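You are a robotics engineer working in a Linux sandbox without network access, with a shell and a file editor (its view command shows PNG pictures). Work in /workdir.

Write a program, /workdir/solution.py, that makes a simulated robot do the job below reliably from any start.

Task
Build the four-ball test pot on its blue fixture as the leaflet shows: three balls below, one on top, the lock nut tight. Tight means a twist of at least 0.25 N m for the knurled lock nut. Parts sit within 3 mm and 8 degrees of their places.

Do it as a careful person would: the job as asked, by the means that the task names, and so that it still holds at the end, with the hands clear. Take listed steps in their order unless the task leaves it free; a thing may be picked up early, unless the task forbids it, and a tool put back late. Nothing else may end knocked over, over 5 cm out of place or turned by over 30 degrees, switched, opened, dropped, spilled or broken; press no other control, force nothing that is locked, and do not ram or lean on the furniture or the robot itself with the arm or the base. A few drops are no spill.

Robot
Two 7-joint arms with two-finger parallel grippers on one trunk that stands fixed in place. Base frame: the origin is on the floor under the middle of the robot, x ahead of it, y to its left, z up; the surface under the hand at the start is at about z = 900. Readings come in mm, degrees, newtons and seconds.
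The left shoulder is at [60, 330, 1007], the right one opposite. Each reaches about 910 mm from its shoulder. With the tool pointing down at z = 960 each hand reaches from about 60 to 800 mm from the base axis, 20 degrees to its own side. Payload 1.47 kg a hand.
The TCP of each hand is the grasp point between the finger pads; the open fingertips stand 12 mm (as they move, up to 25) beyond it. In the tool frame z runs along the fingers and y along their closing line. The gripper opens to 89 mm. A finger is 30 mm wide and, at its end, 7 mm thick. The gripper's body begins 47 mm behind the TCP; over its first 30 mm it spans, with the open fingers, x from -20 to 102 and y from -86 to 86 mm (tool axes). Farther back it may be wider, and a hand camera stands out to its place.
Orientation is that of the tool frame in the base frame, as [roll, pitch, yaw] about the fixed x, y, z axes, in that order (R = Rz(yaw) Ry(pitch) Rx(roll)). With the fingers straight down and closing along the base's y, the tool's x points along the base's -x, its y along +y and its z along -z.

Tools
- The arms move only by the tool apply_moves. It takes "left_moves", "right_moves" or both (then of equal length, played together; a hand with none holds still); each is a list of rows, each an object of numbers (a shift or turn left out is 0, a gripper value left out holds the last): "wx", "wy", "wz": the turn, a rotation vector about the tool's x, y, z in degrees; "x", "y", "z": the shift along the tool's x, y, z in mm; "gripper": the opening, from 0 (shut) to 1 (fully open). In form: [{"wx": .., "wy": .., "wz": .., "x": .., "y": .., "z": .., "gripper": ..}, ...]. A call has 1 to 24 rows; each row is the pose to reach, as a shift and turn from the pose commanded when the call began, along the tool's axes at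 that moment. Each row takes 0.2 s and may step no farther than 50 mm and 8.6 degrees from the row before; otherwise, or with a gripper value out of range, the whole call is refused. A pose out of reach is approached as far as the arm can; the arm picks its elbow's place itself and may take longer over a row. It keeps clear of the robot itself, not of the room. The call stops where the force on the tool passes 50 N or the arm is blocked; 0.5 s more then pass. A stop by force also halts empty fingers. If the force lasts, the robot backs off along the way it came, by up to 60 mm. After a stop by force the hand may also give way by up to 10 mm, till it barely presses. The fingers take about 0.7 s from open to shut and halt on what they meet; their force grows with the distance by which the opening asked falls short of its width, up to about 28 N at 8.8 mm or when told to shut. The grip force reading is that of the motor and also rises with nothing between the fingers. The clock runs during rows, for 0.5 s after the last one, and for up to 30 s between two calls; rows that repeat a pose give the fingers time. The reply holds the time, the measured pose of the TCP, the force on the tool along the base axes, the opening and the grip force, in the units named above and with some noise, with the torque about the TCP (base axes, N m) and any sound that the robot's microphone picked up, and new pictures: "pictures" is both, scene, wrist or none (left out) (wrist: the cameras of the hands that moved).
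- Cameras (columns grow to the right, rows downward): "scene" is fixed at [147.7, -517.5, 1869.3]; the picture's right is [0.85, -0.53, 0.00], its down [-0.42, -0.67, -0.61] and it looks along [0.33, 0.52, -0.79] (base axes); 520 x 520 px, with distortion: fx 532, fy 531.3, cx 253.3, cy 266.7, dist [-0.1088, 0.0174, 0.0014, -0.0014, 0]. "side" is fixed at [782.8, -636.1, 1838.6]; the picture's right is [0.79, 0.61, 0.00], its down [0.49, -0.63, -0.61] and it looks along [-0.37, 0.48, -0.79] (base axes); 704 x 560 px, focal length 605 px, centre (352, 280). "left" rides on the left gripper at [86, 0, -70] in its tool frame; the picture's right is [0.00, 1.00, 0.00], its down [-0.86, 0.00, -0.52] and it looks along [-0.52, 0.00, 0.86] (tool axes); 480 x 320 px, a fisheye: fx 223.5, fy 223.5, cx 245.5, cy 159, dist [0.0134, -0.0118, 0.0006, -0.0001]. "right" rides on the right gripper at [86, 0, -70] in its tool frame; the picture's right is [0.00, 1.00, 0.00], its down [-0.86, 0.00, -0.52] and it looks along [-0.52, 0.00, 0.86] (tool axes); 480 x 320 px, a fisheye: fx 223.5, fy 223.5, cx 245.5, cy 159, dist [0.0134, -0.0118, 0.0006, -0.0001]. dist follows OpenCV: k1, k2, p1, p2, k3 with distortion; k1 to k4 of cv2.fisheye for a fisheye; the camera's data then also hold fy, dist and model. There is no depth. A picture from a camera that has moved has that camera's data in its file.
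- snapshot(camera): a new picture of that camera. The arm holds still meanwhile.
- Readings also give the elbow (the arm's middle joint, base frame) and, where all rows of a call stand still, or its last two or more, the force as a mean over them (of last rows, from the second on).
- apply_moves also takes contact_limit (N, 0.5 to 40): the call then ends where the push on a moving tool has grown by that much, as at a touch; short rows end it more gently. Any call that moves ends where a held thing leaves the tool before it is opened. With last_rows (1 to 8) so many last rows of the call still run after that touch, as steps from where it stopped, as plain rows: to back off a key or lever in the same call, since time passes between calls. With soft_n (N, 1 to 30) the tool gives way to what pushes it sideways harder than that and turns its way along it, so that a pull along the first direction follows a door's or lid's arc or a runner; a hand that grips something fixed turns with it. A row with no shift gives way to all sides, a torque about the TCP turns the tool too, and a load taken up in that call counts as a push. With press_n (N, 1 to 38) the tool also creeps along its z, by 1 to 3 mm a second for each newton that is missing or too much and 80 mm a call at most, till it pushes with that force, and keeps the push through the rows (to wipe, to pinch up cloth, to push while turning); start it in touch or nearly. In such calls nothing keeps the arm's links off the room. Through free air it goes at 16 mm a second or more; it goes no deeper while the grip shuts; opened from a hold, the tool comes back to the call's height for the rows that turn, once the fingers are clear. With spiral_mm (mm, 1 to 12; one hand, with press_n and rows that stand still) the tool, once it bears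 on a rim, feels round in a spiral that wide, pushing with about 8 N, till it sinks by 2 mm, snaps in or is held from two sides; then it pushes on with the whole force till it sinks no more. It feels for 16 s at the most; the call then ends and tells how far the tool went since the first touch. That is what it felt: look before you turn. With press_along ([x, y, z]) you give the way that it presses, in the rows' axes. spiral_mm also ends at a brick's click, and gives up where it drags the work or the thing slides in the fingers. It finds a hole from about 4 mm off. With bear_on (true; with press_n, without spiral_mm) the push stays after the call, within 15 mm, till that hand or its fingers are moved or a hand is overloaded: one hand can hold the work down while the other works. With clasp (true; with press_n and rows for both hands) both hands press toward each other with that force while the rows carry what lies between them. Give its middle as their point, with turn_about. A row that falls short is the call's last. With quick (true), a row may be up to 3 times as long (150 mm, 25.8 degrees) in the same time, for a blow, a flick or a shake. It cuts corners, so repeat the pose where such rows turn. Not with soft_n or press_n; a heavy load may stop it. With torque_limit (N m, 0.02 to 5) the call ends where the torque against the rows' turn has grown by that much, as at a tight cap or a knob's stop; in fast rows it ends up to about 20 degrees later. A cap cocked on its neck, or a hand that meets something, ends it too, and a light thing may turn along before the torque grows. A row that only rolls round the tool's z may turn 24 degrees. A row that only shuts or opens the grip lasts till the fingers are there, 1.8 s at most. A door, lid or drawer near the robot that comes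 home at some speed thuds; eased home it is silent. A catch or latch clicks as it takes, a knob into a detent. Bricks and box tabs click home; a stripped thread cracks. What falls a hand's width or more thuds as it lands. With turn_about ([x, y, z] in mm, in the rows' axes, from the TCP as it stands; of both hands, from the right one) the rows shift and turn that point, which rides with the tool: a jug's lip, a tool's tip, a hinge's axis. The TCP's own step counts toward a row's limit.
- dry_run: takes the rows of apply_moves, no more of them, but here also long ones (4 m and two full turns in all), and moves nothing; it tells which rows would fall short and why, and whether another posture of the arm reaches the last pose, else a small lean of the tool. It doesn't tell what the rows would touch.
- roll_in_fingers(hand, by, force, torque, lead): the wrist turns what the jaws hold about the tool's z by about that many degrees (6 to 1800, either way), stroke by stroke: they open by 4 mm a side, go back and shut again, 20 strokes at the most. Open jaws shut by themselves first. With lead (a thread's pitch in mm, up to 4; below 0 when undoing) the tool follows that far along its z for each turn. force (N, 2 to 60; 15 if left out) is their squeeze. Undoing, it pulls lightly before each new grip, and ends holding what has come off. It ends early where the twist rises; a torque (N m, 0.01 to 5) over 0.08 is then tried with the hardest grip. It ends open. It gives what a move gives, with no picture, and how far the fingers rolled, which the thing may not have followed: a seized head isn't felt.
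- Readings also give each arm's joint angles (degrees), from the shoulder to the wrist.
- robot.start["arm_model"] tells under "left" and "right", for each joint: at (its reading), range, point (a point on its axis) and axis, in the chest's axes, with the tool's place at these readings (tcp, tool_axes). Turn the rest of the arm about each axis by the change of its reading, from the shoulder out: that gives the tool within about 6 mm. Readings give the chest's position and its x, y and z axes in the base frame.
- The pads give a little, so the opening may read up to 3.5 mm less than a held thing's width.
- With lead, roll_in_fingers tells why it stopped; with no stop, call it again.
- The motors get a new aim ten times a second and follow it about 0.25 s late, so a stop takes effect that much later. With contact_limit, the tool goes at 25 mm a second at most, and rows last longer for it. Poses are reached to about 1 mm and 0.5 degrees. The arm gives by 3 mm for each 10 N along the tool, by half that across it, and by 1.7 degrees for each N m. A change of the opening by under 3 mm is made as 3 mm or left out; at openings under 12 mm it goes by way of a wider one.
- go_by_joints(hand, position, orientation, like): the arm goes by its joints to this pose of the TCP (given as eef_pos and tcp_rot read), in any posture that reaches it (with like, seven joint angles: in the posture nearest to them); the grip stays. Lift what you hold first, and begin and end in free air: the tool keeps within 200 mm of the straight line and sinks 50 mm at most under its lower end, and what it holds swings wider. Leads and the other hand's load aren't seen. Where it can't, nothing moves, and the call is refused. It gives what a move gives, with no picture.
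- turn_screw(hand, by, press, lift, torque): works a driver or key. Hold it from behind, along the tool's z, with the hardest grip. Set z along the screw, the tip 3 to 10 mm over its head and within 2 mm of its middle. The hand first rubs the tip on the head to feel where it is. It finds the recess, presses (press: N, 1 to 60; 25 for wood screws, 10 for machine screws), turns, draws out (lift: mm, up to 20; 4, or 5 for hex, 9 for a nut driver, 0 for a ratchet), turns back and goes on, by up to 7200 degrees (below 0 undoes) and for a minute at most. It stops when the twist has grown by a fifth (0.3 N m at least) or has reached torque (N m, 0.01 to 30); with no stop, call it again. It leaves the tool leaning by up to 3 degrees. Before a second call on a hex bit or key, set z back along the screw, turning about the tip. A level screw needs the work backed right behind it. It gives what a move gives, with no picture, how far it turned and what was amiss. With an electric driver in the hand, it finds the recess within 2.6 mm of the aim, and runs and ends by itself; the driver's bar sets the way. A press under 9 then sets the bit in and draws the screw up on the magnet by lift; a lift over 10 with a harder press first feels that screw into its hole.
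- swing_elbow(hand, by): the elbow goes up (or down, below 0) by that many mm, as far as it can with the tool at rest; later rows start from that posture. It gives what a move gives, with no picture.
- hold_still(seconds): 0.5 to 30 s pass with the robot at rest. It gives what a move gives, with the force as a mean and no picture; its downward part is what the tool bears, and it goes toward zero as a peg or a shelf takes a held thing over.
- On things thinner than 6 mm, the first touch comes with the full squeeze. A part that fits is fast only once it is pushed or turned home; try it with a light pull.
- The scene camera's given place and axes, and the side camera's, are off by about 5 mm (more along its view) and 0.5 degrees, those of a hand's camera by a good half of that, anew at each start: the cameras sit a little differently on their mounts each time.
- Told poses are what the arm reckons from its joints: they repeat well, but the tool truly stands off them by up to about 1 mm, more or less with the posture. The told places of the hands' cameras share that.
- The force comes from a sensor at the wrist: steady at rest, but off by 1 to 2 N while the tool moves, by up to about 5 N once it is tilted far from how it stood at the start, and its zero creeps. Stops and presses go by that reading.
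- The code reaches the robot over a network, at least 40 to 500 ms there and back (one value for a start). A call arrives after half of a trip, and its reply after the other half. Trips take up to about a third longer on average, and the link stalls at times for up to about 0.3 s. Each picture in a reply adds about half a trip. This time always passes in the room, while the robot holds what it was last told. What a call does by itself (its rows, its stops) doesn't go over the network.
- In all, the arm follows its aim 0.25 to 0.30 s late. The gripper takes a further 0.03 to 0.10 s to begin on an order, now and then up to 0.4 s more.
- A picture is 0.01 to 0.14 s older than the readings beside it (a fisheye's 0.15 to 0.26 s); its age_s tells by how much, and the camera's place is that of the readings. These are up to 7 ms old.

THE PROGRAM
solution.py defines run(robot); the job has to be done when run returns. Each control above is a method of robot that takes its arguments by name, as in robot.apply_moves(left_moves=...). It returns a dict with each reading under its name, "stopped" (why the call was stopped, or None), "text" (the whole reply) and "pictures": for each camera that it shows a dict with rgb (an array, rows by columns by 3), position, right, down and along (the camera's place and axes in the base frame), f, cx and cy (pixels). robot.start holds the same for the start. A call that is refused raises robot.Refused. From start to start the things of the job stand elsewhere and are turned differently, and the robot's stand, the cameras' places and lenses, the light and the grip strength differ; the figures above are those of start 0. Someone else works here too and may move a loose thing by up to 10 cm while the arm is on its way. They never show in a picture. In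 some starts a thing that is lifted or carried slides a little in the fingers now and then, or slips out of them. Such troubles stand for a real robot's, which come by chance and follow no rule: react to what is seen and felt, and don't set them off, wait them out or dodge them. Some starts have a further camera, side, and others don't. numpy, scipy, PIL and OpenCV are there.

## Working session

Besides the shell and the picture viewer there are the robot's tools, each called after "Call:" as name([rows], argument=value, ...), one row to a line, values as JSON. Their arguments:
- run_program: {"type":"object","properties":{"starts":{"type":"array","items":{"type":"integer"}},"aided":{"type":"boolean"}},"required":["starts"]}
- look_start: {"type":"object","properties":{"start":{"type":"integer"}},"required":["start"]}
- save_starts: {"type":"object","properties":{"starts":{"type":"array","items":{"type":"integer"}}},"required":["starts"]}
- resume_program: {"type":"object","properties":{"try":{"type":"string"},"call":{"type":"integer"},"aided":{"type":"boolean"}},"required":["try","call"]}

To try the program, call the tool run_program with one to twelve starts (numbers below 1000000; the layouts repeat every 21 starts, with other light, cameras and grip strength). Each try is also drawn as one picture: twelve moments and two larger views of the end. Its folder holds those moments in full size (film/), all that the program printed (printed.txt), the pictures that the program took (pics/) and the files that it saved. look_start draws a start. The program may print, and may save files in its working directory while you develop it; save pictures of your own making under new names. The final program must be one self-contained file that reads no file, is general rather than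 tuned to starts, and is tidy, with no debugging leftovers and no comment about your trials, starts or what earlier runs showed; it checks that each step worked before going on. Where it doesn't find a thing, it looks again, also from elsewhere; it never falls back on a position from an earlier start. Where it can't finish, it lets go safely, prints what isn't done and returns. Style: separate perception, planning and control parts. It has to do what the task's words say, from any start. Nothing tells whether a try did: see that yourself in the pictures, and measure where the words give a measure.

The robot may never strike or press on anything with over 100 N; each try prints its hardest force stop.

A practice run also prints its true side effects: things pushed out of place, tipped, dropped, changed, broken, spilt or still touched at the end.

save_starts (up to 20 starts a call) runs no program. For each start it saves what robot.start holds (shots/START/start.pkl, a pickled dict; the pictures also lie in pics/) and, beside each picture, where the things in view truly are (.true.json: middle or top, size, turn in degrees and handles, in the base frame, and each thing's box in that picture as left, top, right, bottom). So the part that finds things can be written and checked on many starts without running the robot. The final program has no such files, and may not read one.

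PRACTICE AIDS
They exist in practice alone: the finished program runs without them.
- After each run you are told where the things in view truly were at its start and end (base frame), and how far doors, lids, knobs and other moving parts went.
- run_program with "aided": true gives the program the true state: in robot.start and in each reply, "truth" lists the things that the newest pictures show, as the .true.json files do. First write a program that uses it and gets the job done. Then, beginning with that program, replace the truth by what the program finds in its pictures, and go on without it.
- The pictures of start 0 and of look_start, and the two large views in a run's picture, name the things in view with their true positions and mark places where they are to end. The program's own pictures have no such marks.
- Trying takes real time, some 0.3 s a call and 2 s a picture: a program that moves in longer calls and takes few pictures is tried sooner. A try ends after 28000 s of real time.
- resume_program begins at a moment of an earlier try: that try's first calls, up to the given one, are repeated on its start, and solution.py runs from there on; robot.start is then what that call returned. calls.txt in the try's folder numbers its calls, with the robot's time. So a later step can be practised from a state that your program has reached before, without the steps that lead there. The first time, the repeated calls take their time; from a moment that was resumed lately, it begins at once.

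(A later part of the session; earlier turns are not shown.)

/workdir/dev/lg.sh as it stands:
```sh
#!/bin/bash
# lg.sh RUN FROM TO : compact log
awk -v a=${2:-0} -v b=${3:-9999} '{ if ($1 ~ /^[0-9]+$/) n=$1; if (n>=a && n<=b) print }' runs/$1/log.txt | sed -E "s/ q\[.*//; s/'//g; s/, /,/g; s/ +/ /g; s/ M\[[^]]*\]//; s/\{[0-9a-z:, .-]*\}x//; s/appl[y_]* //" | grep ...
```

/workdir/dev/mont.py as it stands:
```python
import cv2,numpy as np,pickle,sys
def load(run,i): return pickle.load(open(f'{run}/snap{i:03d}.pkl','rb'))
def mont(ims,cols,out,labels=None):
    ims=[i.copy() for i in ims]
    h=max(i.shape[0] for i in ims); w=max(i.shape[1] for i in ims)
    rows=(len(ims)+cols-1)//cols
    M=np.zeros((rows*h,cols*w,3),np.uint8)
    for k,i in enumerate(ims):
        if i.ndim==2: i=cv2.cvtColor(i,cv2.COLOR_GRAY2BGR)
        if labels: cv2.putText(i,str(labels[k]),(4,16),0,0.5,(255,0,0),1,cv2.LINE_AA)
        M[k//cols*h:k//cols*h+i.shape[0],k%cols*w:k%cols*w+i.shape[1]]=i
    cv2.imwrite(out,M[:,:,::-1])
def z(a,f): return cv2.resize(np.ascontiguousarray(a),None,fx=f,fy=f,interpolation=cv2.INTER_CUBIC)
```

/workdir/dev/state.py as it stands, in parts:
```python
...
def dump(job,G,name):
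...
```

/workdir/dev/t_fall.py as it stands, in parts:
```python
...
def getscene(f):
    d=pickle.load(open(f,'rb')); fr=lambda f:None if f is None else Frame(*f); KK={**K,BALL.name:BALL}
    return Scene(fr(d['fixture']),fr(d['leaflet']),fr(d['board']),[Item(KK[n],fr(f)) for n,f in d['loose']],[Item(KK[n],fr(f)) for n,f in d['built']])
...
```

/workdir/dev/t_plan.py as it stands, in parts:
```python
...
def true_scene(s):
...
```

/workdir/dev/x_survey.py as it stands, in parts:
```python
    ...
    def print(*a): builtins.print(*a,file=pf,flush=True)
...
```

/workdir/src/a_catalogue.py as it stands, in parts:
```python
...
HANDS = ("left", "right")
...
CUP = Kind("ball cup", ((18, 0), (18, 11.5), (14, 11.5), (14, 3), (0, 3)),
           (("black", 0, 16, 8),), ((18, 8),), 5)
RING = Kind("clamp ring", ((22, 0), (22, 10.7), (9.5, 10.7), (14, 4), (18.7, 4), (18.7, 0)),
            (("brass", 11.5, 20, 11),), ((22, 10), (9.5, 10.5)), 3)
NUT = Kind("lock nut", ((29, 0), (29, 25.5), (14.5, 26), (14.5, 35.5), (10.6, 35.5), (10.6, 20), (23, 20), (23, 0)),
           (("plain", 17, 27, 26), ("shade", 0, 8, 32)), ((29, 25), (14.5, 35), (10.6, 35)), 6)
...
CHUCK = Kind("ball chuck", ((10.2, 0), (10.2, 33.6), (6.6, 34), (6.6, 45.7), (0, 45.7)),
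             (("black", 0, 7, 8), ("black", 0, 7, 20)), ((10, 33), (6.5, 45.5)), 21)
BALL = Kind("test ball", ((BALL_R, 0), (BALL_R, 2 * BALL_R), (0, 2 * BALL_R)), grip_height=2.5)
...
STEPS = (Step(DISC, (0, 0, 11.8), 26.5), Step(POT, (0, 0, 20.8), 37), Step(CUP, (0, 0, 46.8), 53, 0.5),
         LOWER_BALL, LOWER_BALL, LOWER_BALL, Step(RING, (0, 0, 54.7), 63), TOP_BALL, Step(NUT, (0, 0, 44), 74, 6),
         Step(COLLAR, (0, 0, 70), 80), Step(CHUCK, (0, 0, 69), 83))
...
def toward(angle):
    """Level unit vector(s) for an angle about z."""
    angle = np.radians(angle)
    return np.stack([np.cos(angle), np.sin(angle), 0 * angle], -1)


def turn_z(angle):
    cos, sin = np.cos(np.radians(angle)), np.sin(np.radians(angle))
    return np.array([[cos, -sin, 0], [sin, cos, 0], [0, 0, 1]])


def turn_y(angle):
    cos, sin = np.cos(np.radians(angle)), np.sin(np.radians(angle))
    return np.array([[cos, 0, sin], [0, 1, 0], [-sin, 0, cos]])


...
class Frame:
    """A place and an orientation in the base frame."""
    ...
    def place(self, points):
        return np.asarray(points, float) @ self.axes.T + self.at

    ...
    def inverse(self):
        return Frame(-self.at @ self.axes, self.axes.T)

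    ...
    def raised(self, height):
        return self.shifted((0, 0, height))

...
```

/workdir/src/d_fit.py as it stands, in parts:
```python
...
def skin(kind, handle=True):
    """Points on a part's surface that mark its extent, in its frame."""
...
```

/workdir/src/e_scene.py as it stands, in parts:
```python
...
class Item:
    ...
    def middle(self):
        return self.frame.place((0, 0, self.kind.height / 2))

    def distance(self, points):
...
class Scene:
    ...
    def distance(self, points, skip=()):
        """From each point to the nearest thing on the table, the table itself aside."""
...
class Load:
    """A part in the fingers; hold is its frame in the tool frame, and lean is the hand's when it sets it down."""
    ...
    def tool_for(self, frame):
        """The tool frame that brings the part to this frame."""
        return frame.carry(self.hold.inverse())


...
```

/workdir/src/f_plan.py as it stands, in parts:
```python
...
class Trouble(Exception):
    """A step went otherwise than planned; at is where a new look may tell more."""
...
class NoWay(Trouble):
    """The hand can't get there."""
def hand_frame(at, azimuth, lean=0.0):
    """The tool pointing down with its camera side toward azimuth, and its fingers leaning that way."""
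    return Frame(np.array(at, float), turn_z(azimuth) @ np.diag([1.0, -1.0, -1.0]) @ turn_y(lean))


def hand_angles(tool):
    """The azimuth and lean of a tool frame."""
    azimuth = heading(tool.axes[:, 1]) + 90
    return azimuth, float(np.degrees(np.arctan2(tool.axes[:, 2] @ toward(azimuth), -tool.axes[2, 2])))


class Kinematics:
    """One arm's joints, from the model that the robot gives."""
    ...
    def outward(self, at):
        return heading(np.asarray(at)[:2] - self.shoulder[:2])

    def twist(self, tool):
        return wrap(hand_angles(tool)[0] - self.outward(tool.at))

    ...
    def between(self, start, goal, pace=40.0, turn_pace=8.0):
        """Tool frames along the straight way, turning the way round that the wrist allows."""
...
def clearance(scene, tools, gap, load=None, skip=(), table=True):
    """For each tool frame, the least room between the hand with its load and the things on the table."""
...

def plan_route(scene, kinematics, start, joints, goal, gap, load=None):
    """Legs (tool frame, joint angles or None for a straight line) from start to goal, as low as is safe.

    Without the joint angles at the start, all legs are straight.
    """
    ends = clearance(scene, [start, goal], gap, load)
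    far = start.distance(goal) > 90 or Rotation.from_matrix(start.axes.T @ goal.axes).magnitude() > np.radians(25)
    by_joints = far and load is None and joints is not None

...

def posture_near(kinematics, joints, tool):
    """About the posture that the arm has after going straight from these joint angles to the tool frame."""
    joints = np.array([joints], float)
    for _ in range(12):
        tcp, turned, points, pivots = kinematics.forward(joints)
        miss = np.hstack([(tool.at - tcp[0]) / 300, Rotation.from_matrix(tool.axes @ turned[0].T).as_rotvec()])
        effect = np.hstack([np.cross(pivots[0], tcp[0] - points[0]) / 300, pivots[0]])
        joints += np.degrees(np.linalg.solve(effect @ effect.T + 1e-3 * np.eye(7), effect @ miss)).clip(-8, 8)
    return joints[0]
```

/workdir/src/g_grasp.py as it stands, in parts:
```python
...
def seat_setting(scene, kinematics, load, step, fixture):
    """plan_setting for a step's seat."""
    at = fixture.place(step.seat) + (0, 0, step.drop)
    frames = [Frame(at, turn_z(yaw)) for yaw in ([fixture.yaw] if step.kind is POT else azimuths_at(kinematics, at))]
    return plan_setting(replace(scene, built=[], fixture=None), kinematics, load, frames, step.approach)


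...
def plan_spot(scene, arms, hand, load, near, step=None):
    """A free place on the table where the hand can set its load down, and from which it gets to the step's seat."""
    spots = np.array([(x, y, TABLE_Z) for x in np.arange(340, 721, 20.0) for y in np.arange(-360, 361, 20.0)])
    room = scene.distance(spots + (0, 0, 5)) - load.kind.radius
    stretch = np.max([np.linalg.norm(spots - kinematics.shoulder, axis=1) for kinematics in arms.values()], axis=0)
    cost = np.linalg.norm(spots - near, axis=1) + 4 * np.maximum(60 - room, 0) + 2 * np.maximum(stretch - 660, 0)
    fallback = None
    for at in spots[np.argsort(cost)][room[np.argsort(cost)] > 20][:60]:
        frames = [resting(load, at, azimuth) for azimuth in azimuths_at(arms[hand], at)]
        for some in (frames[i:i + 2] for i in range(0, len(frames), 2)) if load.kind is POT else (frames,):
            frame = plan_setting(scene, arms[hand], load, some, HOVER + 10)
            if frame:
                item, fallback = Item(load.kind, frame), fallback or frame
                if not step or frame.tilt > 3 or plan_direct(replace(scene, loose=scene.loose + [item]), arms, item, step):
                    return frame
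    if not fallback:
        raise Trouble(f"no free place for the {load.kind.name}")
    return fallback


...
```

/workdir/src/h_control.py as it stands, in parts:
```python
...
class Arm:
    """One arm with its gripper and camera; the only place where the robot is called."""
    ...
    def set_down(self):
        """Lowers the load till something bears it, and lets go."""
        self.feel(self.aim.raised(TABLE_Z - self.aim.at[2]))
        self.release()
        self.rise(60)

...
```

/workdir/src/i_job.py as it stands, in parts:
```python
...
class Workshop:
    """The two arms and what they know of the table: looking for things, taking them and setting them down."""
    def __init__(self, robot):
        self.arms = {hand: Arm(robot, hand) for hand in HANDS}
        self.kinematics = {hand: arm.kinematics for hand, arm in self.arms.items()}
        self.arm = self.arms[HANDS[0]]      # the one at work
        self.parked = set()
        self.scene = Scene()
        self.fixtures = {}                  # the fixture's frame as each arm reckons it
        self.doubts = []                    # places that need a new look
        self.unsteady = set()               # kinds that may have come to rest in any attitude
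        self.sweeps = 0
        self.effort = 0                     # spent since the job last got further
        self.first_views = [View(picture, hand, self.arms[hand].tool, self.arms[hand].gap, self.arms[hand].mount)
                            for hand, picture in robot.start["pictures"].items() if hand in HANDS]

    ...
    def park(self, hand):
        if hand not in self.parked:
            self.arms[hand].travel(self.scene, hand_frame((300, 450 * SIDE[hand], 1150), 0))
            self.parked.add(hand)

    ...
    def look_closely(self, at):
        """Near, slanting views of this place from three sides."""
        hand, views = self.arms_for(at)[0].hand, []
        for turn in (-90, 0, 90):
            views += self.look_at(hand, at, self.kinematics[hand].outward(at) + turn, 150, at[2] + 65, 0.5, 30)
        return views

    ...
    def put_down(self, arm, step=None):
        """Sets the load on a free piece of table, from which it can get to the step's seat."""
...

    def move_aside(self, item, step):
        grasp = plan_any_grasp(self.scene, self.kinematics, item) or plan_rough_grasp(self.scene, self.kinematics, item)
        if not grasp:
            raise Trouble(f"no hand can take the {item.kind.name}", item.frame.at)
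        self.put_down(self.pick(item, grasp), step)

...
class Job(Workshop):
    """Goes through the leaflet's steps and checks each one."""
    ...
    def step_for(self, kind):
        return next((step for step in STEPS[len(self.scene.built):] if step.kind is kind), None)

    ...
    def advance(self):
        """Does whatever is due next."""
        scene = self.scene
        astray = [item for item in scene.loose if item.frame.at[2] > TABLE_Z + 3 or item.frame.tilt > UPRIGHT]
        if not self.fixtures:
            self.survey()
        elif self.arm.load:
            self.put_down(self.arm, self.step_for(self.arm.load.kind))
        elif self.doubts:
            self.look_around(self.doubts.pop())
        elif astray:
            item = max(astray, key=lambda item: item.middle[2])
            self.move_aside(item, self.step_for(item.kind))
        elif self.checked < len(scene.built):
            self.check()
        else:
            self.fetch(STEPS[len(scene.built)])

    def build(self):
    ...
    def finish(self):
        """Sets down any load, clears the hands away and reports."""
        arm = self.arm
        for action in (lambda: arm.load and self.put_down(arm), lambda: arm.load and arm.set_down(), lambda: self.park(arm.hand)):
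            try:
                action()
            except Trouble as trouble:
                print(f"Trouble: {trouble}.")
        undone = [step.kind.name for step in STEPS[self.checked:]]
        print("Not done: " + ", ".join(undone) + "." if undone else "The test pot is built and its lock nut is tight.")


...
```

Call:
run_program(starts=[120,121,122,123,124,125,126,127,128,129,130,131], aided=true)

```text
start 120: the simulator could not run this start; take another

start 121: the program ran to its end; ended at 539 s after 263 calls; force stops 0; side effects: none; picture: runs/033_start121/film.png
truly, at the start (base frame, mm): bronze thrust disc middle [681.0, -205.0, 904.0], turned 45.0 degrees; steel ball pot middle [466.0, -26.0, 916.0], turned 52.0 degrees; black ball cup middle [426.0, 219.0, 906.0], turned 131.0 degrees; steel test ball middle [427.0, -397.0, 906.0], turned 84.0 degrees; steel test ball middle [581.0, -191.0, 906.0], turned -83.0 degrees; steel test ball middle [457.0, -408.0, 906.0], turned -164.0 degrees; brass clamp ring middle [561.0, -316.0, 905.0], turned -9.0 degrees; black ball chuck middle [382.0, -261.0, 923.0], turned -148.0 degrees; green splash collar middle [650.0, -372.0, 906.0], turned 13.0 degrees; knurled lock nut middle [754.0, -422.0, 918.0], turned 99.0 degrees; ball board middle [490.0, -300.0, 908.0], turned -90.0 degrees
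truly, at the end (base frame, mm): bronze thrust disc middle [590.0, -79.0, 916.0], turned 59.0 degrees; steel ball pot middle [590.0, -112.0, 937.0], turned -89.0 degrees; black ball cup middle [590.0, -80.0, 953.0], turned 109.0 degrees; steel test ball middle [597.0, -80.0, 957.0], turned 120.0 degrees; steel test ball middle [590.0, -80.0, 967.0], turned 29.0 degrees; steel test ball middle [586.0, -86.0, 957.0], turned -132.0 degrees; brass clamp ring middle [590.0, -80.0, 960.0], turned 7.0 degrees; black ball chuck middle [591.0, -81.0, 992.0], turned -145.0 degrees; green splash collar middle [590.0, -80.0, 976.0], turned 43.0 degrees; knurled lock nut middle [590.0, -80.0, 962.0], turned 129.0 degrees; pressure gauge middle [495.0, 480.0, 930.0], turned -90.0 degrees; peg board middle [495.0, 550.0, 911.0], turned -90.0 degrees; ball board middle [490.0, -300.0, 908.0], turned -90.0 degrees; steel vessel head middle [610.0, 540.0, 925.0], turned -96.0 degrees
Trouble: the ball chuck has slipped from the fingers.
The test pot is built and its lock nut is tight.
clock 538.9

start 122: the program ran to its end; ended at 565 s after 255 calls; force stops 0; side effects: none; picture: runs/033_start122/film.png
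truly, at the start (base frame, mm): bronze thrust disc middle [583.0, -229.0, 904.0], turned 27.0 degrees; steel ball pot middle [686.0, -32.0, 916.0], turned 118.0 degrees; black ball cup middle [475.0, -39.0, 906.0], turned -168.0 degrees; steel test ball middle [422.0, -94.0, 906.0], turned 176.0 degrees; steel test ball middle [398.0, -64.0, 906.0], turned -47.0 degrees; steel test ball middle [707.0, -154.0, 906.0], turned 2.0 degrees; steel test ball middle [450.0, -227.0, 906.0], turned -16.0 degrees; brass clamp ring middle [411.0, -381.0, 905.0], turned -131.0 degrees; black ball chuck middle [663.0, -163.0, 923.0], turned 137.0 degrees; green splash collar middle [619.0, -327.0, 906.0], turned -91.0 degrees; knurled lock nut middle [756.0, -401.0, 918.0], turned -84.0 degrees; ball board middle [385.0, -195.0, 908.0], turned -52.0 degrees
truly, at the end (base frame, mm): bronze thrust disc middle [590.0, -30.0, 916.0], turned 44.0 degrees; steel ball pot middle [591.0, -62.0, 937.0], turned -90.0 degrees; black ball cup middle [591.0, -30.0, 953.0], turned -159.0 degrees; steel test ball middle [598.0, -31.0, 957.0], turned -174.0 degrees; steel test ball middle [587.0, -24.0, 957.0], turned -41.0 degrees; steel test ball middle [587.0, -36.0, 957.0], turned 10.0 degrees; steel test ball middle [591.0, -30.0, 967.0], turned -20.0 degrees; brass clamp ring middle [591.0, -30.0, 960.0], turned -99.0 degrees; black ball chuck middle [589.0, -29.0, 992.0], turned 152.0 degrees; green splash collar middle [590.0, -30.0, 976.0], turned -62.0 degrees; knurled lock nut middle [591.0, -30.0, 962.0], turned -53.0 degrees; pressure gauge middle [495.0, 530.0, 930.0], turned -90.0 degrees; peg board middle [495.0, 600.0, 911.0], turned -90.0 degrees; ball board middle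 [385.0, -195.0, 908.0], turned -52.0 degrees; steel vessel head middle [610.0, 590.0, 925.0], turned -96.0 degrees
The test pot is built and its lock nut is tight.
clock 565.0

start 123: the program ran to its end; ended at 596 s after 289 calls; force stops 0; side effects: none; picture: runs/033_start123/film.png
truly, at the start (base frame, mm): bronze thrust disc middle [706.0, 68.0, 904.0], turned 167.0 degrees; steel ball pot middle [646.0, 203.0, 916.0], turned 51.0 degrees; black ball cup middle [514.0, -9.0, 906.0], turned -175.0 degrees; steel test ball middle [652.0, 59.0, 906.0], turned -74.0 degrees; steel test ball middle [650.0, -20.0, 918.0], turned -17.0 degrees; steel test ball middle [826.0, -191.0, 906.0], turned -113.0 degrees; steel test ball middle [638.0, -202.0, 906.0], turned 43.0 degrees; brass clamp ring middle [450.0, -201.0, 905.0], turned -17.0 degrees; black ball chuck middle [591.0, -404.0, 923.0], turned -17.0 degrees; green splash collar middle [519.0, -89.0, 906.0], turned 159.0 degrees; knurled lock nut middle [402.0, -93.0, 918.0], turned -97.0 degrees; ball board middle [540.0, -250.0, 908.0], turned -90.0 degrees
truly, at the end (base frame, mm): bronze thrust disc middle [640.0, -30.0, 916.0], turned 158.0 degrees; steel ball pot middle [641.0, -63.0, 937.0], turned -90.0 degrees; black ball cup middle [640.0, -30.0, 953.0], turned 146.0 degrees; steel test ball middle [636.0, -35.0, 957.0], turned -123.0 degrees; steel test ball middle [647.0, -31.0, 957.0], turned -50.0 degrees; steel test ball middle [640.0, -30.0, 967.0], turned -107.0 degrees; steel test ball middle [638.0, -23.0, 957.0], turned 60.0 degrees; brass clamp ring middle [640.0, -30.0, 960.0], turned -15.0 degrees; black ball chuck middle [640.0, -29.0, 992.0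], turned 17.0 degrees; green splash collar middle [640.0, -29.0, 976.0], turned -172.0 degrees; knurled lock nut middle [640.0, -30.0, 962.0], turned -106.0 degrees; pressure gauge middle [545.0, 530.0, 930.0], turned -90.0 degrees; peg board middle [545.0, 600.0, 911.0], turned -90.0 degrees; ball board middle [540.0, -250.0, 908.0], turned -90.0 degrees
The test pot is built and its lock nut is tight.
clock 596.3

start 124: the program ran to its end; ended at 690 s after 277 calls; force stops 0; side effects: none; picture: runs/033_start124/film.png
truly, at the start (base frame, mm): bronze thrust disc middle [541.0, 172.0, 904.0], turned 139.0 degrees; steel ball pot middle [732.0, 54.0, 916.0], turned -105.0 degrees; black ball cup middle [512.0, 281.0, 906.0], turned 136.0 degrees; steel test ball middle [599.0, 88.0, 906.0], turned 33.0 degrees; steel test ball middle [551.0, -156.0, 906.0], turned 169.0 degrees; steel test ball middle [585.0, -281.0, 906.0], turned 59.0 degrees; steel test ball middle [645.0, -302.0, 906.0], turned -56.0 degrees; brass clamp ring middle [471.0, -110.0, 905.0], turned 116.0 degrees; black ball chuck middle [629.0, 142.0, 923.0], turned 68.0 degrees; green splash collar middle [701.0, -208.0, 906.0], turned -86.0 degrees; knurled lock nut middle [414.0, -224.0, 918.0], turned -85.0 degrees; ball board middle [540.0, -250.0, 908.0], turned -90.0 degrees
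truly, at the end (base frame, mm): bronze thrust disc middle [640.0, -30.0, 916.0], turned 125.0 degrees; steel ball pot middle [641.0, -62.0, 937.0], turned -90.0 degrees; black ball cup middle [640.0, -30.0, 953.0], turned 92.0 degrees; steel test ball middle [637.0, -23.0, 957.0], turned 6.0 degrees; steel test ball middle [641.0, -30.0, 967.0], turned 97.0 degrees; steel test ball middle [648.0, -30.0, 957.0], turned 77.0 degrees; steel test ball middle [636.0, -35.0, 957.0], turned 20.0 degrees; brass clamp ring middle [641.0, -30.0, 960.0], turned 108.0 degrees; black ball chuck middle [640.0, -31.0, 992.0], turned 54.0 degrees; green splash collar middle [640.0, -30.0, 976.0], turned -70.0 degrees; knurled lock nut middle [640.0, -30.0, 962.0], turned -77.0 degrees; pressure gauge middle [545.0, 530.0, 930.0], turned -90.0 degrees; peg board middle [545.0, 600.0, 911.0], turned -90.0 degrees; ball board middle [540.0, -250.0, 908.0], turned -90.0 degrees
The test pot is built and its lock nut is tight.
clock 690.3

start 125: the program ran to its end; ended at 629 s after 257 calls; force stops 0; side effects: none; picture: runs/033_start125/film.png
truly, at the start (base frame, mm): bronze thrust disc middle [540.0, 34.0, 904.0], turned -4.0 degrees; steel ball pot middle [540.0, 270.0, 916.0], turned 175.0 degrees; black ball cup middle [614.0, 156.0, 906.0], turned -99.0 degrees; steel test ball middle [496.0, -66.0, 906.0], turned 95.0 degrees; steel test ball middle [639.0, -43.0, 906.0], turned -131.0 degrees; steel test ball middle [766.0, -138.0, 906.0], turned -101.0 degrees; steel test ball middle [456.0, 72.0, 906.0], turned -173.0 degrees; brass clamp ring middle [698.0, -145.0, 905.0], turned -155.0 degrees; black ball chuck middle [696.0, 96.0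, 923.0], turned -148.0 degrees; green splash collar middle [755.0, -267.0, 906.0], turned 124.0 degrees; knurled lock nut middle [522.0, -287.0, 918.0], turned -87.0 degrees
truly, at the end (base frame, mm): bronze thrust disc middle [640.0, 70.0, 916.0], turned 3.0 degrees; steel ball pot middle [641.0, 37.0, 937.0], turned -90.0 degrees; black ball cup middle [641.0, 70.0, 953.0], turned -91.0 degrees; steel test ball middle [641.0, 70.0, 968.0], turned -97.0 degrees; brass clamp ring middle [641.0, 70.0, 960.0], turned -143.0 degrees; black ball chuck middle [696.0, 96.0, 923.0], turned -148.0 degrees; green splash collar middle [640.0, 70.0, 976.0], turned 154.0 degrees; knurled lock nut middle [641.0, 70.0, 962.0], turned -63.0 degrees; pressure gauge middle [545.0, 630.0, 930.0], turned -90.0 degrees; peg board middle [545.0, 700.0, 911.0], turned -90.0 degrees
Trouble: no free way for the hand.
Trouble: no free way for the hand.
Trouble: no free way for the hand.
Trouble: no free way for the hand.
Trouble: no free way for the hand.
Trouble: no free way for the hand.
Trouble: no free way for the hand.
Trouble: no free way for the hand.
Trouble: no free way for the hand.
Trouble: no free way for the hand.
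Trouble: no free way for the hand.
Trouble: no free way for the hand.
Trouble: no free way for the hand.
Trouble: no free way for the hand.
Trouble: no free way for the hand.
Trouble: no free way for the hand.
Trouble: no free way for the hand.
Trouble: no free way for the hand.
Trouble: no free way for the hand.
Trouble: no free way for the hand.
Trouble: no free way for the hand.
Trouble: no free way for the hand.
Trouble: no free way for the hand.
Trouble: no free way for the hand.
Trouble: no free way for the hand.
Trouble: no free way for the hand.
Trouble: no free way for the hand.
Trouble: no free way for the hand.
Trouble: no free way for the hand.
Trouble: no free way for the hand.
Trouble: no free way for the hand.
Trouble: no free way for the hand.
Trouble: no free way for the hand.
Trouble: no free way for the hand.
Trouble: no free way for the hand.
Trouble: no free way for the hand.
Trouble: no free way for the hand.
Trouble: no free way for the hand.
Trouble: no free way for the hand.
Trouble: no free way for the hand.
Trouble: no free way for the hand.
Trouble: no free way for the hand.
Trouble: no free way for the hand.
Trouble: no free way for the hand.
Trouble: no free way for the hand.
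Trouble: no free way for the hand.
Trouble: no free way for the hand.
Trouble: no free way for the hand.
Trouble: no free way for the hand.
Not done: ball chuck.
clock 628.5

start 126: the program ran to its end; ended at 608 s after 279 calls; force stops 0; side effects: none; picture: runs/033_start126/film.png
truly, at the start (base frame, mm): bronze thrust disc middle [427.0, 156.0, 904.0], turned -104.0 degrees; steel ball pot middle [562.0, 274.0, 916.0], turned 142.0 degrees; black ball cup middle [500.0, 159.0, 906.0], turned -74.0 degrees; steel test ball middle [545.0, -282.0, 906.0], turned 102.0 degrees; steel test ball middle [442.0, 166.0, 915.0], turned -57.0 degrees; steel test ball middle [456.0, -235.0, 906.0], turned 167.0 degrees; steel test ball middle [603.0, -230.0, 906.0], turned 18.0 degrees; brass clamp ring middle [662.0, -93.0, 905.0], turned 142.0 degrees; black ball chuck middle [548.0, -223.0, 923.0], turned 54.0 degrees; green splash collar middle [821.0, -130.0, 906.0], turned 126.0 degrees; knurled lock nut middle [444.0, 19.0, 918.0], turned 23.0 degrees; ball board middle [490.0, -150.0, 908.0], turned -90.0 degrees
truly, at the end (base frame, mm): bronze thrust disc middle [590.0, 70.0, 916.0], turned -105.0 degrees; steel ball pot middle [590.0, 38.0, 937.0], turned -89.0 degrees; black ball cup middle [590.0, 70.0, 953.0], turned -91.0 degrees; steel test ball middle [590.0, 70.0, 967.0], turned 128.0 degrees; steel test ball middle [587.0, 76.0, 957.0], turned -73.0 degrees; steel test ball middle [585.0, 64.0, 957.0], turned 146.0 degrees; steel test ball middle [597.0, 69.0, 957.0], turned 31.0 degrees; brass clamp ring middle [590.0, 70.0, 960.0], turned 165.0 degrees; black ball chuck middle [590.0, 72.0, 992.0], turned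 78.0 degrees; green splash collar middle [590.0, 70.0, 976.0], turned 148.0 degrees; knurled lock nut middle [589.0, 70.0, 962.0], turned -1.0 degrees; pressure gauge middle [495.0, 630.0, 930.0], turned -90.0 degrees; peg board middle [495.0, 700.0, 911.0], turned -90.0 degrees; ball board middle [490.0, -150.0, 908.0], turned -90.0 degrees
The test pot is built and its lock nut is tight.
clock 608.1

start 127: the simulator could not run this start; take another

start 128: the program ran to its end; ended at 581 s after 251 calls; force stops 0; side effects: none; picture: runs/033_start128/film.png
truly, at the start (base frame, mm): bronze thrust disc middle [413.0, 27.0, 904.0], turned -79.0 degrees; steel ball pot middle [611.0, 223.0, 916.0], turned -174.0 degrees; black ball cup middle [690.0, 32.0, 906.0], turned 4.0 degrees; steel test ball middle [721.0, -427.0, 906.0], turned 125.0 degrees; steel test ball middle [668.0, -432.0, 906.0], turned -177.0 degrees; steel test ball middle [469.0, -28.0, 906.0], turned 39.0 degrees; steel test ball middle [681.0, -215.0, 906.0], turned 89.0 degrees; brass clamp ring middle [709.0, -51.0, 905.0], turned 90.0 degrees; black ball chuck middle [590.0, -269.0, 923.0], turned 139.0 degrees; green splash collar middle [386.0, -153.0, 906.0], turned -2.0 degrees; knurled lock nut middle [530.0, -448.0, 918.0], turned -131.0 degrees; ball board middle [490.0, -300.0, 908.0], turned -90.0 degrees
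truly, at the end (base frame, mm): bronze thrust disc middle [590.0, -80.0, 916.0], turned -76.0 degrees; steel ball pot middle [590.0, -112.0, 937.0], turned -89.0 degrees; black ball cup middle [590.0, -80.0, 953.0], turned -59.0 degrees; steel test ball middle [589.0, -80.0, 967.0], turned 157.0 degrees; steel test ball middle [596.0, -81.0, 957.0], turned 155.0 degrees; steel test ball middle [586.0, -86.0, 957.0], turned -43.0 degrees; steel test ball middle [586.0, -73.0, 957.0], turned 50.0 degrees; brass clamp ring middle [589.0, -80.0, 960.0], turned 70.0 degrees; black ball chuck middle [590.0, -79.0, 992.0], turned 158.0 degrees; green splash collar middle [590.0, -80.0, 976.0], turned -5.0 degrees; knurled lock nut middle [589.0, -80.0, 962.0], turned -95.0 degrees; pressure gauge middle [495.0, 480.0, 930.0], turned -90.0 degrees; peg board middle [495.0, 550.0, 911.0], turned -90.0 degrees; ball board middle [490.0, -300.0, 908.0], turned -90.0 degrees; steel vessel head middle [610.0, 540.0, 925.0], turned -96.0 degrees
The test pot is built and its lock nut is tight.
clock 580.6

start 129: the program ran to its end; ended at 555 s after 273 calls; force stops 0; side effects: none; picture: runs/033_start129/film.png
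truly, at the start (base frame, mm): bronze thrust disc middle [667.0, -5.0, 904.0], turned 97.0 degrees; steel ball pot middle [589.0, 203.0, 916.0], turned -105.0 degrees; black ball cup middle [528.0, 52.0, 906.0], turned 134.0 degrees; steel test ball middle [673.0, -342.0, 906.0], turned -156.0 degrees; steel test ball middle [762.0, -305.0, 906.0], turned 137.0 degrees; steel test ball middle [574.0, -121.0, 918.0], turned -53.0 degrees; steel test ball middle [579.0, -343.0, 906.0], turned 130.0 degrees; brass clamp ring middle [474.0, -128.0, 905.0], turned -98.0 degrees; black ball chuck middle [515.0, -456.0, 923.0], turned -133.0 degrees; green splash collar middle [699.0, -87.0, 906.0], turned 15.0 degrees; knurled lock nut middle [394.0, -216.0, 918.0], turned 157.0 degrees; ball board middle [490.0, -300.0, 908.0], turned -90.0 degrees
truly, at the end (base frame, mm): bronze thrust disc middle [591.0, -80.0, 916.0], turned 93.0 degrees; steel ball pot middle [591.0, -113.0, 937.0], turned -90.0 degrees; black ball cup middle [590.0, -80.0, 953.0], turned 154.0 degrees; steel test ball middle [597.0, -80.0, 957.0], turned 158.0 degrees; steel test ball middle [588.0, -73.0, 957.0], turned 171.0 degrees; brass clamp ring middle [590.0, -80.0, 960.0], turned -104.0 degrees; black ball chuck middle [590.0, -81.0, 992.0], turned -93.0 degrees; green splash collar middle [590.0, -80.0, 976.0], turned 18.0 degrees; knurled lock nut middle [590.0, -80.0, 962.0], turned 164.0 degrees; pressure gauge middle [495.0, 480.0, 930.0], turned -90.0 degrees; peg board middle [495.0, 550.0, 911.0], turned -90.0 degrees; ball board middle [490.0, -300.0, 908.0], turned -90.0 degrees; steel vessel head middle [610.0, 540.0, 925.0], turned -96.0 degrees
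The test pot is built and its lock nut is tight.
clock 554.5

start 130: the simulator could not run this start; take another

start 131: the simulator could not run this start; take another
```

```bash
cd /workdir && W=190 dev/lg.sh 033_start125 250 257 | uniq | head -24; ls runs/033_start125 | grep state | sort -V | tail -4
```

```text
250 585.3 l 13x{x: -1.18,y: 0.88,z: 37.23} {contact_limit: 3.0} > [696.1,96.2,945.6] [180.0,-0.1,9.7] g38.8 gf0.0 F[0.0,-0.5,-0.5] 
251 586.7 l 1x{gripper: 0.0} > [696.0,96.2,945.7] [180.0,-0.1,9.7] g20.4 gf28.0 F[0.0,-0.4,-0.4] 
252 588.1 l 2x{z: -20.0} > [696.0,95.7,965.0] [180.0,0.0,9.6] g20.4 gf27.8 F[0.2,-0.5,-1.2] 
 # TROUBLE no free way for the hand
 # ADV built 10 checked 10 call 252
 # TROUBLE no free way for the hand
 # ADV built 10 checked 10 call 252
 # TROUBLE no free way for the hand
 # ADV built 10 checked 10 call 252
 # TROUBLE no free way for the hand
 # ADV built 10 checked 10 call 252
 # TROUBLE no free way for the hand
 # ADV built 10 checked 10 call 252
 # TROUBLE no free way for the hand
 # ADV built 10 checked 10 call 252
 # TROUBLE no free way for the hand
 # ADV built 10 checked 10 call 252
 # TROUBLE no free way for the hand
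 # ADV built 10 checked 10 call 252
 # TROUBLE no free way for the hand
 # ADV built 10 checked 10 call 252
 # TROUBLE no free way for the hand
 # ADV built 10 checked 10 call 252
 # TROUBLE no free way for the hand
state242.pkl
state244.pkl
state252.pkl
state_end.pkl
```

```bash
cd /workdir && grep -E '^(24[5-9]|25[3-7]) ' runs/033_start125/log.txt | sed -E "s/ +/ /g; s/ g[0-9].* q\[/ q[/" | cut -c1-190; cat > dev/t_tmp.py <<'EOF'
from t_fall import *
r,c=sys.argv[1:3]; sc=getscene(f'runs/{r}/state{c}.pkl'); st=pickle.load(open(f'runs/{r}/start.pkl','rb')); A={h:Kinematics(st,h) for h in HANDS}
d=pickle.load(open(f'runs/{r}/state{c}.pkl','rb')); k=A['left']
L=d['loads']['left']; load=Load(CHUCK,Frame(*L[1]),L[2]); start=Frame(np.array([696,95.7,965.]),d['axes']['left'])
print(sc.leaflet.at,sc.leaflet.yaw,hand_angles(start),k.twist(start))
for h in (0,20,40,60,80,100,140): print(h,clearance(sc,[start.raised(h)],20.4,load),k.inverse([start.raised(h)])[1],k.inverse([start.raised(h)])[0])
fr=seat_setting(sc,k,load,STEPS[-1],Frame(*d['fixtures']['left'])); goal=load.tool_for(fr).raised(STEPS[-1].approach); print(goal.at,hand_angles(goal),k.twist(goal),clearance(sc,[goal],20.4,load))
EOF
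python3 dev/t_tmp.py 033_start125 252
```

```text
245 573.7 go_by r > [299.2, -450.4, 1149.9] [-179.9, 0.0, 0.0] q[-25, -37, -1, 119, 0, 98, -26]
246 576.8 go_by l > [602.6, 130.0, 1149.7] [180.0, -0.1, 9.7] q[20, 29, 1, 46, -1, 104, 30]
247 579.4 apply l 5x{'x': 87.03, 'y': 49.65, 'z': 167.04} > [697.0, 97.0, 984.2] [180.0, -0.1, 9.7] q[20, 50, 1, 40, -1, 90, 30]
248 581.4 apply l 1x{'gripper': 0.43} > [697.0, 97.1, 983.0] [180.0, -0.1, 9.7] q[20, 50, 1, 40, -1, 90, 30]
249 snap l #49
253 620.6 apply l 20x{'z': 59.43} {'contact_limit': 3.0} > [696.3, 95.7, 945.7] [180.0, -0.1, 9.7] q[20, 48, 1, 51, -1, 82, 30]
254 622.0 apply l 1x{'gripper': 0.36} > [696.4, 95.7, 945.7] [180.0, -0.1, 9.7] q[20, 48, 1, 51, -1, 82, 30]
255 623.3 apply l 2x{'z': -60.0, 'wy': 5.0} > [695.6, 96.0, 1004.4] [-179.9, -4.7, 9.6] q[21, 43, 0, 50, -2, 83, 31]
256 626.2 apply l 4x{'x': -62.34, 'y': -43.59, 'z': -150.96} > [615.2, 125.8, 1149.7] [-179.9, -4.8, 9.6] q[21, 27, 0, 52, -3, 98, 30]
257 628.5 go_by l > [299.9, 449.6, 1149.1] [-179.9, -0.2, 0.2] q[-25, -38, -1, 120, 0, 98, -26]
[823.  47. 900.] -96.00000000000001 (9.868092869178838, 0.0) 30.091699851453996
0 [7.11] [ True] [[20.22 48.46 -0.   46.12 -0.   85.41 30.09]]
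20 [16.03] [ True] [[20.22 50.56 -0.   39.14 -0.   90.29 30.09]]
40 [18.03] [False] [[20.23 54.01 -0.01 35.    0.   96.45 30.09]]
60 [24.46] [False] [[ 20.23  55.97  -0.01  35.     0.01 102.18  30.09]]
80 [29.98] [False] [[ 20.23  48.6   -0.02  35.     0.01 102.74  30.09]]
100 [44.48] [False] [[ 20.23  51.33  -0.03  35.     0.02 110.23  30.09]]
140 [80.85] [False] [[ 29.64 112.    87.36  80.   117.71 157.   124.  ]]
[ 639.96   70.34 1038.05] (-24.118995825848543, 0.0) 0.0 [10.04]
```

```bash
cd /workdir && python3 - <<'EOF'
def sub(f,a,b):
    s=open(f).read(); assert s.count(a)==1,(f,a,s.count(a)); open(f,'w').write(s.replace(a,b))
def cut(f,a,b,new=''):
    s=open(f).read(); i=s.index(a); j=s.index(b,i); open(f,'w').write(s[:i]+new+s[j:])
E,F,G,H,J='src/e_scene.py','src/f_plan.py','src/g_grasp.py','src/h_control.py','src/i_job.py'
cut(F,'def plan_route(','def posture_near(','''# Ways for the hand to leave a place upward: (cost, pull toward the shoulder per mm of rise, veer of that pull, added lean).
EXITS = ((0, 0, 0, 0), (42, 0.6, 0, 0), (140, 2, 0, 0), (150, 0, 0, 12), (150, 0, 0, -12), (200, 0, 0, 25), (200, 0, 0, -25),
         (220, 1, 60, 0), (220, 1, -60, 0), (240, 0.6, 0, 18), (280, 1, 80, 15), (280, 1, -80, 15))


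def backed_off(kinematics, tool, height, way):
    """The tool frame after leaving by one of the exits to this height."""
    rise, (_, pull, veer, more), (azimuth, lean) = max(height - tool.at[2], 0), way, hand_angles(tool)
    at = tool.at + (0, 0, rise) - pull * max(rise, 40) * toward(kinematics.outward(tool.at) + veer)
    return hand_frame(at, azimuth, lean + more) if more else Frame(at, tool.axes) if rise or pull else tool


def plan_route(scene, kinematics, start, joints, goal, gap, load=None):
    """Legs (tool frame, joint angles or None for a straight line) from start to goal, as low as is safe.

    Without the joint angles at the start, all legs are straight.
    """
    room = dict(zip((start, goal), np.minimum(clearance(scene, [start, goal], gap, load) - 1, 8)))
    far = start.distance(goal) > 90 or Rotation.from_matrix(start.axes.T @ goal.axes).magnitude() > np.radians(25)
    by_joints = far and load is None and joints is not None

    def line_is_free(a, b, need):
        tools = kinematics.between(a, b, 12.0)
        return clearance(scene, tools, gap, load).min() >= need and kinematics.inverse(tools[::3] + [b])[1].all()

    @lru_cache(maxsize=None)
    def gate(end, height, way):
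        tool = backed_off(kinematics, end, height, way)
        return tool if tool is end or line_is_free(end, tool, room[end]) else None

    lowest, highest = sorted((start.at[2], goal.at[2]))
    heights = [lowest] + [highest + lift for lift in (0, 20, 45, 80, 130, 200, 270)]
    for height, out, back in sorted(product(heights, EXITS, EXITS), key=lambda way: way[0] + way[1][0] + way[2][0])[:400]:
        up = gate(start, height, out)
        over = up and gate(goal, height, back)
        if not over:
            continue
        if by_joints:
            (posture,), (reached,) = kinematics.inverse([over])
            swing = kinematics.swing(joints if up is start else posture_near(kinematics, joints, up), posture)
            free = reached and clearance(scene, swing, gap).min() >= 22
        else:
            posture, free = None, line_is_free(up, over, 12 if far else min(room.values()))
        if free:
            return [(up, None)] * (up is not start) + [(over, posture)] + [(goal, None)] * (over is not goal)
    raise NoWay("no free way for the hand")


''')
sub(G,'raise Trouble(f"no free place for the {load.kind.name}")','raise NoWay(f"no free place for the {load.kind.name}")')
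sub(J,'''    def move_aside(self, item, step):''','''    def free_hand(self, step=None):
        """Gets rid of a load that did not reach its seat: on a free piece of table or, failing that, right below."""
        try:
            self.put_down(self.arm, step)
        except NoWay:
            self.scene.failures.append(self.arm.tool)
            self.doubts.append(self.arm.tool.at)
            self.arm.set_down()

    def move_aside(self, item, step):''')
sub(J,'self.put_down(self.arm, self.step_for(self.arm.load.kind))','self.free_hand(self.step_for(self.arm.load.kind))')
sub(J,'''(lambda: arm.load and self.put_down(arm), lambda: arm.load and arm.set_down(), lambda: self.park(arm.hand)):''','''(lambda: arm.load and self.free_hand(), lambda: arm.load and arm.set_down(), lambda: self.park(arm.hand)):''')
EOF
cat >> dev/t_tmp.py <<'EOF'
t=time.time(); R=plan_route(sc,k,start,None,goal,20.4,load); print([(x.at,hand_angles(x)) for x,_ in R],time.time()-t)
EOF
python3 dev/t_tmp.py 033_start125 252 | tail -1; cat dev/t_plan.py; ls shots | tr '\n' ' '
```

```text
[(array([ 696.  ,   95.7 , 1058.05]), (9.868092869178838, 12.0)), (array([ 639.96,   70.34, 1058.05]), (-24.118995825848543, 0.0)), (array([ 639.96,   70.34, 1038.05]), (-24.118995825848543, 0.0))] 0.4919931888580322
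from lib import *
from t_parts import NAMES
def true_scene(s):
    th={}
    for f in glob.glob(f'shots/{s}/pics/*.true.json'):
        for t in json.load(open(f))['things']: th[(t['name'],tuple(t['centre']))]=t
    T=list(th.values()); sc=Scene(); b=[t for t in T if t['name']=='ball board'][0]
    sc.board=Frame.level(*b['centre'][:2],900,b['yaw'])
    pin={6:(590,70),17:(590,-30)}.get(s,(b['centre'][0]+100,b['centre'][1]+220)); sc.fixture=Frame.level(*pin,900,-90)
    L=[t for t in T if t['name']=='leaflet' and t['centre'][1]<500]
    if L: sc.leaflet=Frame.level(*(np.array(L[0]['centre'][:2])-96.5*toward(L[0]['yaw']+90)[:2]),900,L[0]['yaw'])
    for t in T:
        for k in TURNED_PARTS:
            if NAMES[k.name]==t['name']: sc.loose.append(Item(k,Frame.level(*(np.array(t['centre'][:2])-(32.5*toward(t['yaw'])[:2] if k is POT else 0)),900,t['yaw'])))
        if t['name']=='steel test ball': z=t['centre'][2]; sc.loose.append(Item(BALL,Frame.level(*t['centre'][:2],900 if z<910 else 909 if z<916 else 911.4)))
    return sc
if __name__=='__main__':
  for s in map(int,sys.argv[1:]):
    sc=true_scene(s); st=pickle.load(open(f'shots/{s}/start.pkl','rb')); arms={h:Kinematics(st,h) for h in HANDS}; t0=time.time(); o=[]
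    def fmt(g,it): az,l=hand_angles(g.tool(it.frame)); return f"{g.hand[0]}{l:.0f}c{g.cost:.0f}"
    def relay(it,step):
        g=plan_any_grasp(sc,arms,it)
        if not g: return 'NOGRASP'
        o=fmt(g,it); sc.loose.remove(it)
        try: f=plan_spot(sc,arms,g.hand,g.load,it.frame.at,step)
        except Trouble: return o+'NOSPOT'
        it.frame=f; sc.loose.append(it); return o+f">({f.at[0]:.0f},{f.at[1]:.0f})"
    for it in [i for i in sc.loose if i.frame.at[2]>903]: o.append('clear '+relay(it,STEPS[3]))
    for step in STEPS:
        its=[i for i in sc.loose if i.kind is step.kind]
        if not its: continue
        it=its[0]; g=plan_direct(sc,arms,it,step); m=''
        if not g: m=relay(it,step); g=plan_direct(sc,arms,it,step)
        o.append(step.kind.name.split()[-1][:3]+' '+m+(fmt(g,it) if g else 'NONE'))
        if it in sc.loose: sc.loose.remove(it)
        sc.built.append(Item(step.kind,Frame(sc.fixture.place(step.seat),sc.fixture.axes)))
    print(s,sc.leaflet is not None,'; '.join(o),round(time.time()-t0),flush=True)
0 1 10 11 12 13 14 15 16 17 18 19 2 20 3 4 5 6 7 8 9 
```

```bash
cd /workdir && cat > dev/t_mock.py <<'EOF'
# kinematic mock of the job with displaced parts: finds dead ends of the planners
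from t_fall import *
from t_plan import true_scene
import lib,io,contextlib
G=lib.__dict__
def layouts():
    L={}
    for r in sorted(glob.glob('runs/0[23]*_start*')):
        S=sorted(glob.glob(r+'/state[0-9]*.pkl'),key=lambda f:int(re.findall(r'state(\d+)',f)[0]))
        if len(S)>1 and os.path.exists(r+'/start.pkl'):
            try: sc=getscene(S[1])
            except Exception: continue
            if len(sc.loose)==11 and not sc.built and sc.leaflet: L[int(r.split('start')[1])%21]=(S[1],r+'/start.pkl')
    return L
class FakeRobot:
    def __init__(s,st): s.start={**st,'pictures':{}}
class FakeView:
    def __init__(s,arm): s.hand=arm.hand; s.tool=arm.tool
def follow(s,tools,**o):
    if not o and not s.kinematics.inverse(tools[-1:])[1][0]: STAT.append(f'unreach {tools[-1].at.round()}')
    s.joints=posture_near(s.kinematics,s.joints,tools[len(tools)//2]); s.joints=posture_near(s.kinematics,s.joints,tools[-1]); s.aim=s.tool=tools[-1]; return False
def swing(s,goal,p): s.aim=s.tool=goal; s.joints=p
def set_gap(s,g): s.gap=float(np.clip(g,0,89))
def grip(s,load): s.load=load; s.gap=2*load.kind.radius-1
Arm.follow,Arm.swing,Arm.set_gap,Arm.grip,Arm.look=follow,swing,set_gap,grip,lambda s:FakeView(s)
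Arm.roll=lambda s,t,**o:((720,False) if JOB.turned<1400 else (0,True))
G.update(relocate=lambda v,i,*a:i.frame,refit_load=lambda v,l:l,is_seated=lambda *a:True,holds_chuck=lambda V,s:len(V)>1,
  locate_bedded=lambda v,f:[i.frame for i in JOB.scene.built if i.kind is BALL],trio_error=lambda *a:TRIO.pop() if TRIO else 0)
t0=Workshop.touch
Workshop.touch=lambda s,h:0*t0(s,h)
def stock(s,views,area,trust=False):
    if len(views)<3: STAT.append(f'views {len(views)} at {np.mean(area,0).round()}')
Workshop.take_stock=stock
def displace(sc,it,rng,tilted):
    for _ in range(200):
        f=Frame(it.frame.at*(1,1,0)+(0,0,900)+rng.uniform(60,100)*toward(rng.uniform(0,360)),it.frame.axes); rest=replace(sc,loose=[o for o in sc.loose if o is not it])
        if tilted and it.kind is not BALL:
            ax=turn_z(rng.uniform(0,360))@turn_y(rng.choice([90,180]) if it.kind in(NUT,CHUCK) else 180 if it.kind in (CUP,RING) else 0); f=Frame(f.at,ax); f=f.raised(900-f.place(skin(it.kind))[:,2].min())
        if rest.distance(f.place(skin(it.kind))).min()>(1 if tilted else 4) and f.at[0]>330: it.frame=f; return
if __name__=='__main__':
  L=layouts(); tilted=len(sys.argv)>3
  for seed in range(int(sys.argv[1]),int(sys.argv[2])):
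    rng=np.random.default_rng(seed); n=seed%21; t1=time.time()
    sc,st=(getscene(L[n][0]),L[n][1]) if n in L else (true_scene(n),f'shots/{n}/start.pkl')
    JOB=job=Job(FakeRobot(pickle.load(open(st,'rb')))); job.scene=sc; job.fixtures={h:sc.fixture for h in HANDS}; STAT=[]; TRIO=[30]
    moved=set(); fe=Job.fetch
    def fetch(step,job=job):
        for it in [i for i in job.scene.loose if i.kind is step.kind][:1]:
            if len(job.scene.built) not in moved:
                moved.add(len(job.scene.built))
                if rng.random()<.6:
                    displace(job.scene,it,rng,tilted); job.doubts.append(it.frame.at)
                    if it.kind is BALL or tilted:
                        k=len(job.look_closely(it.middle))
                        if k<2: STAT.append(f'close {k} at {it.middle.round()}')
                    return
        return fe(job,step)
    job.fetch=fetch; out=io.StringIO()
    with contextlib.redirect_stdout(out): job.build(); job.finish()
    T=out.getvalue().splitlines(); U=sorted(set(T[:-1]))
    bad=job.checked<11
    if bad: pickle.dump((seed,st),open(f'v/mock{seed}.pkl','wb')); state.dump(job,G,f'v/mock{seed}_state.pkl')
    print(seed,n,'FAIL' if bad else 'ok',job.checked,f'{time.time()-t1:.0f}s',[(u[9:],T.count(u)) for u in U],STAT[:4],[(i.middle.round(),round(i.frame.tilt)) for i in sc.loose if i.kind is STEPS[job.checked].kind] if bad else '',flush=True)
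EOF
python3 -c "
import sys; sys.path.insert(0,'dev')
from t_mock import layouts; print(sorted(layouts()))"; (OMP_NUM_THREADS=1 timeout 560 python3 dev/t_mock.py 0 21 > v/m0.txt 2>&1 &) ; OMP_NUM_THREADS=1 timeout 560 python3 dev/t_mock.py 21 42 > v/m1.txt 2>&1; cat v/m0.txt v/m1.txt | cut -c1-250
```

```text
[0, 1, 2, 3, 4, 5, 6, 7, 8, 9, 10, 11, 12, 13, 14, 15, 16, 17, 18, 19, 20]
0 0 ok 11 23s [] [] 
1 1 ok 11 24s [] [] 
2 2 ok 11 20s [] [] 
3 3 ok 11 22s [] [] 
4 4 ok 11 32s [] [] 
5 5 ok 11 30s [] [] 
6 6 ok 11 27s [] [] 
7 7 ok 11 20s [] [] 
8 8 ok 11 19s [] [] 
9 9 ok 11 26s [] [] 
10 10 ok 11 20s [] [] 
11 11 ok 11 29s [] [] 
12 12 ok 11 28s [] [] 
13 13 ok 11 20s [] [] 
14 14 ok 11 26s [] [] 
15 15 ok 11 21s [] [] 
16 16 ok 11 19s [] [] 
17 17 ok 11 24s [] [] 
18 18 ok 11 21s [] [] 
19 19 ok 11 22s [] [] 
20 20 ok 11 24s [] [] 
21 0 ok 11 23s [] [] 
22 1 ok 11 21s [] [] 
23 2 ok 11 19s [] [] 
24 3 ok 11 25s [] [] 
25 4 ok 11 31s [] [] 
26 5 ok 11 26s [] [] 
27 6 ok 11 24s [] [] 
28 7 ok 11 27s [] [] 
29 8 ok 11 25s [] [] 
30 9 ok 11 28s [] [] 
31 10 ok 11 17s [] [] 
32 11 FAIL 8 60s [('no hand can take the lock nut.', 23)] [] [(array([910.,   2., 918.]), 0)]
33 12 ok 11 25s [] [] 
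34 13 ok 11 23s [] [] 
35 14 ok 11 20s [] [] 
36 15 ok 11 24s [] [] 
37 16 ok 11 19s [] [] 
38 17 ok 11 22s [] [] 
39 18 ok 11 24s [] [] 
40 19 ok 11 24s [] [] 
41 20 ok 11 25s [] [] 
```

```bash
cd /workdir && (OMP_NUM_THREADS=1 timeout 570 python3 dev/t_mock.py 100 121 t > v/m0.txt 2>&1 &) ; OMP_NUM_THREADS=1 timeout 570 python3 dev/t_mock.py 121 142 t > v/m1.txt 2>&1; cat v/m0.txt v/m1.txt | wc -l;  cat v/m0.txt v/m1.txt | grep -v 'ok 11 [0-9]*s \[\] \[\]' | cut -c1-250
```

```text
32
112 7 FAIL 10 42s [] [] [(array([ 580., -100.,  910.]), 90)]
113 8 FAIL 8 37s [] [] [(array([600., -80., 929.]), 90)]
128 2 ok 11 28s [] ['unreach [568.  55. 949.]'] 
```

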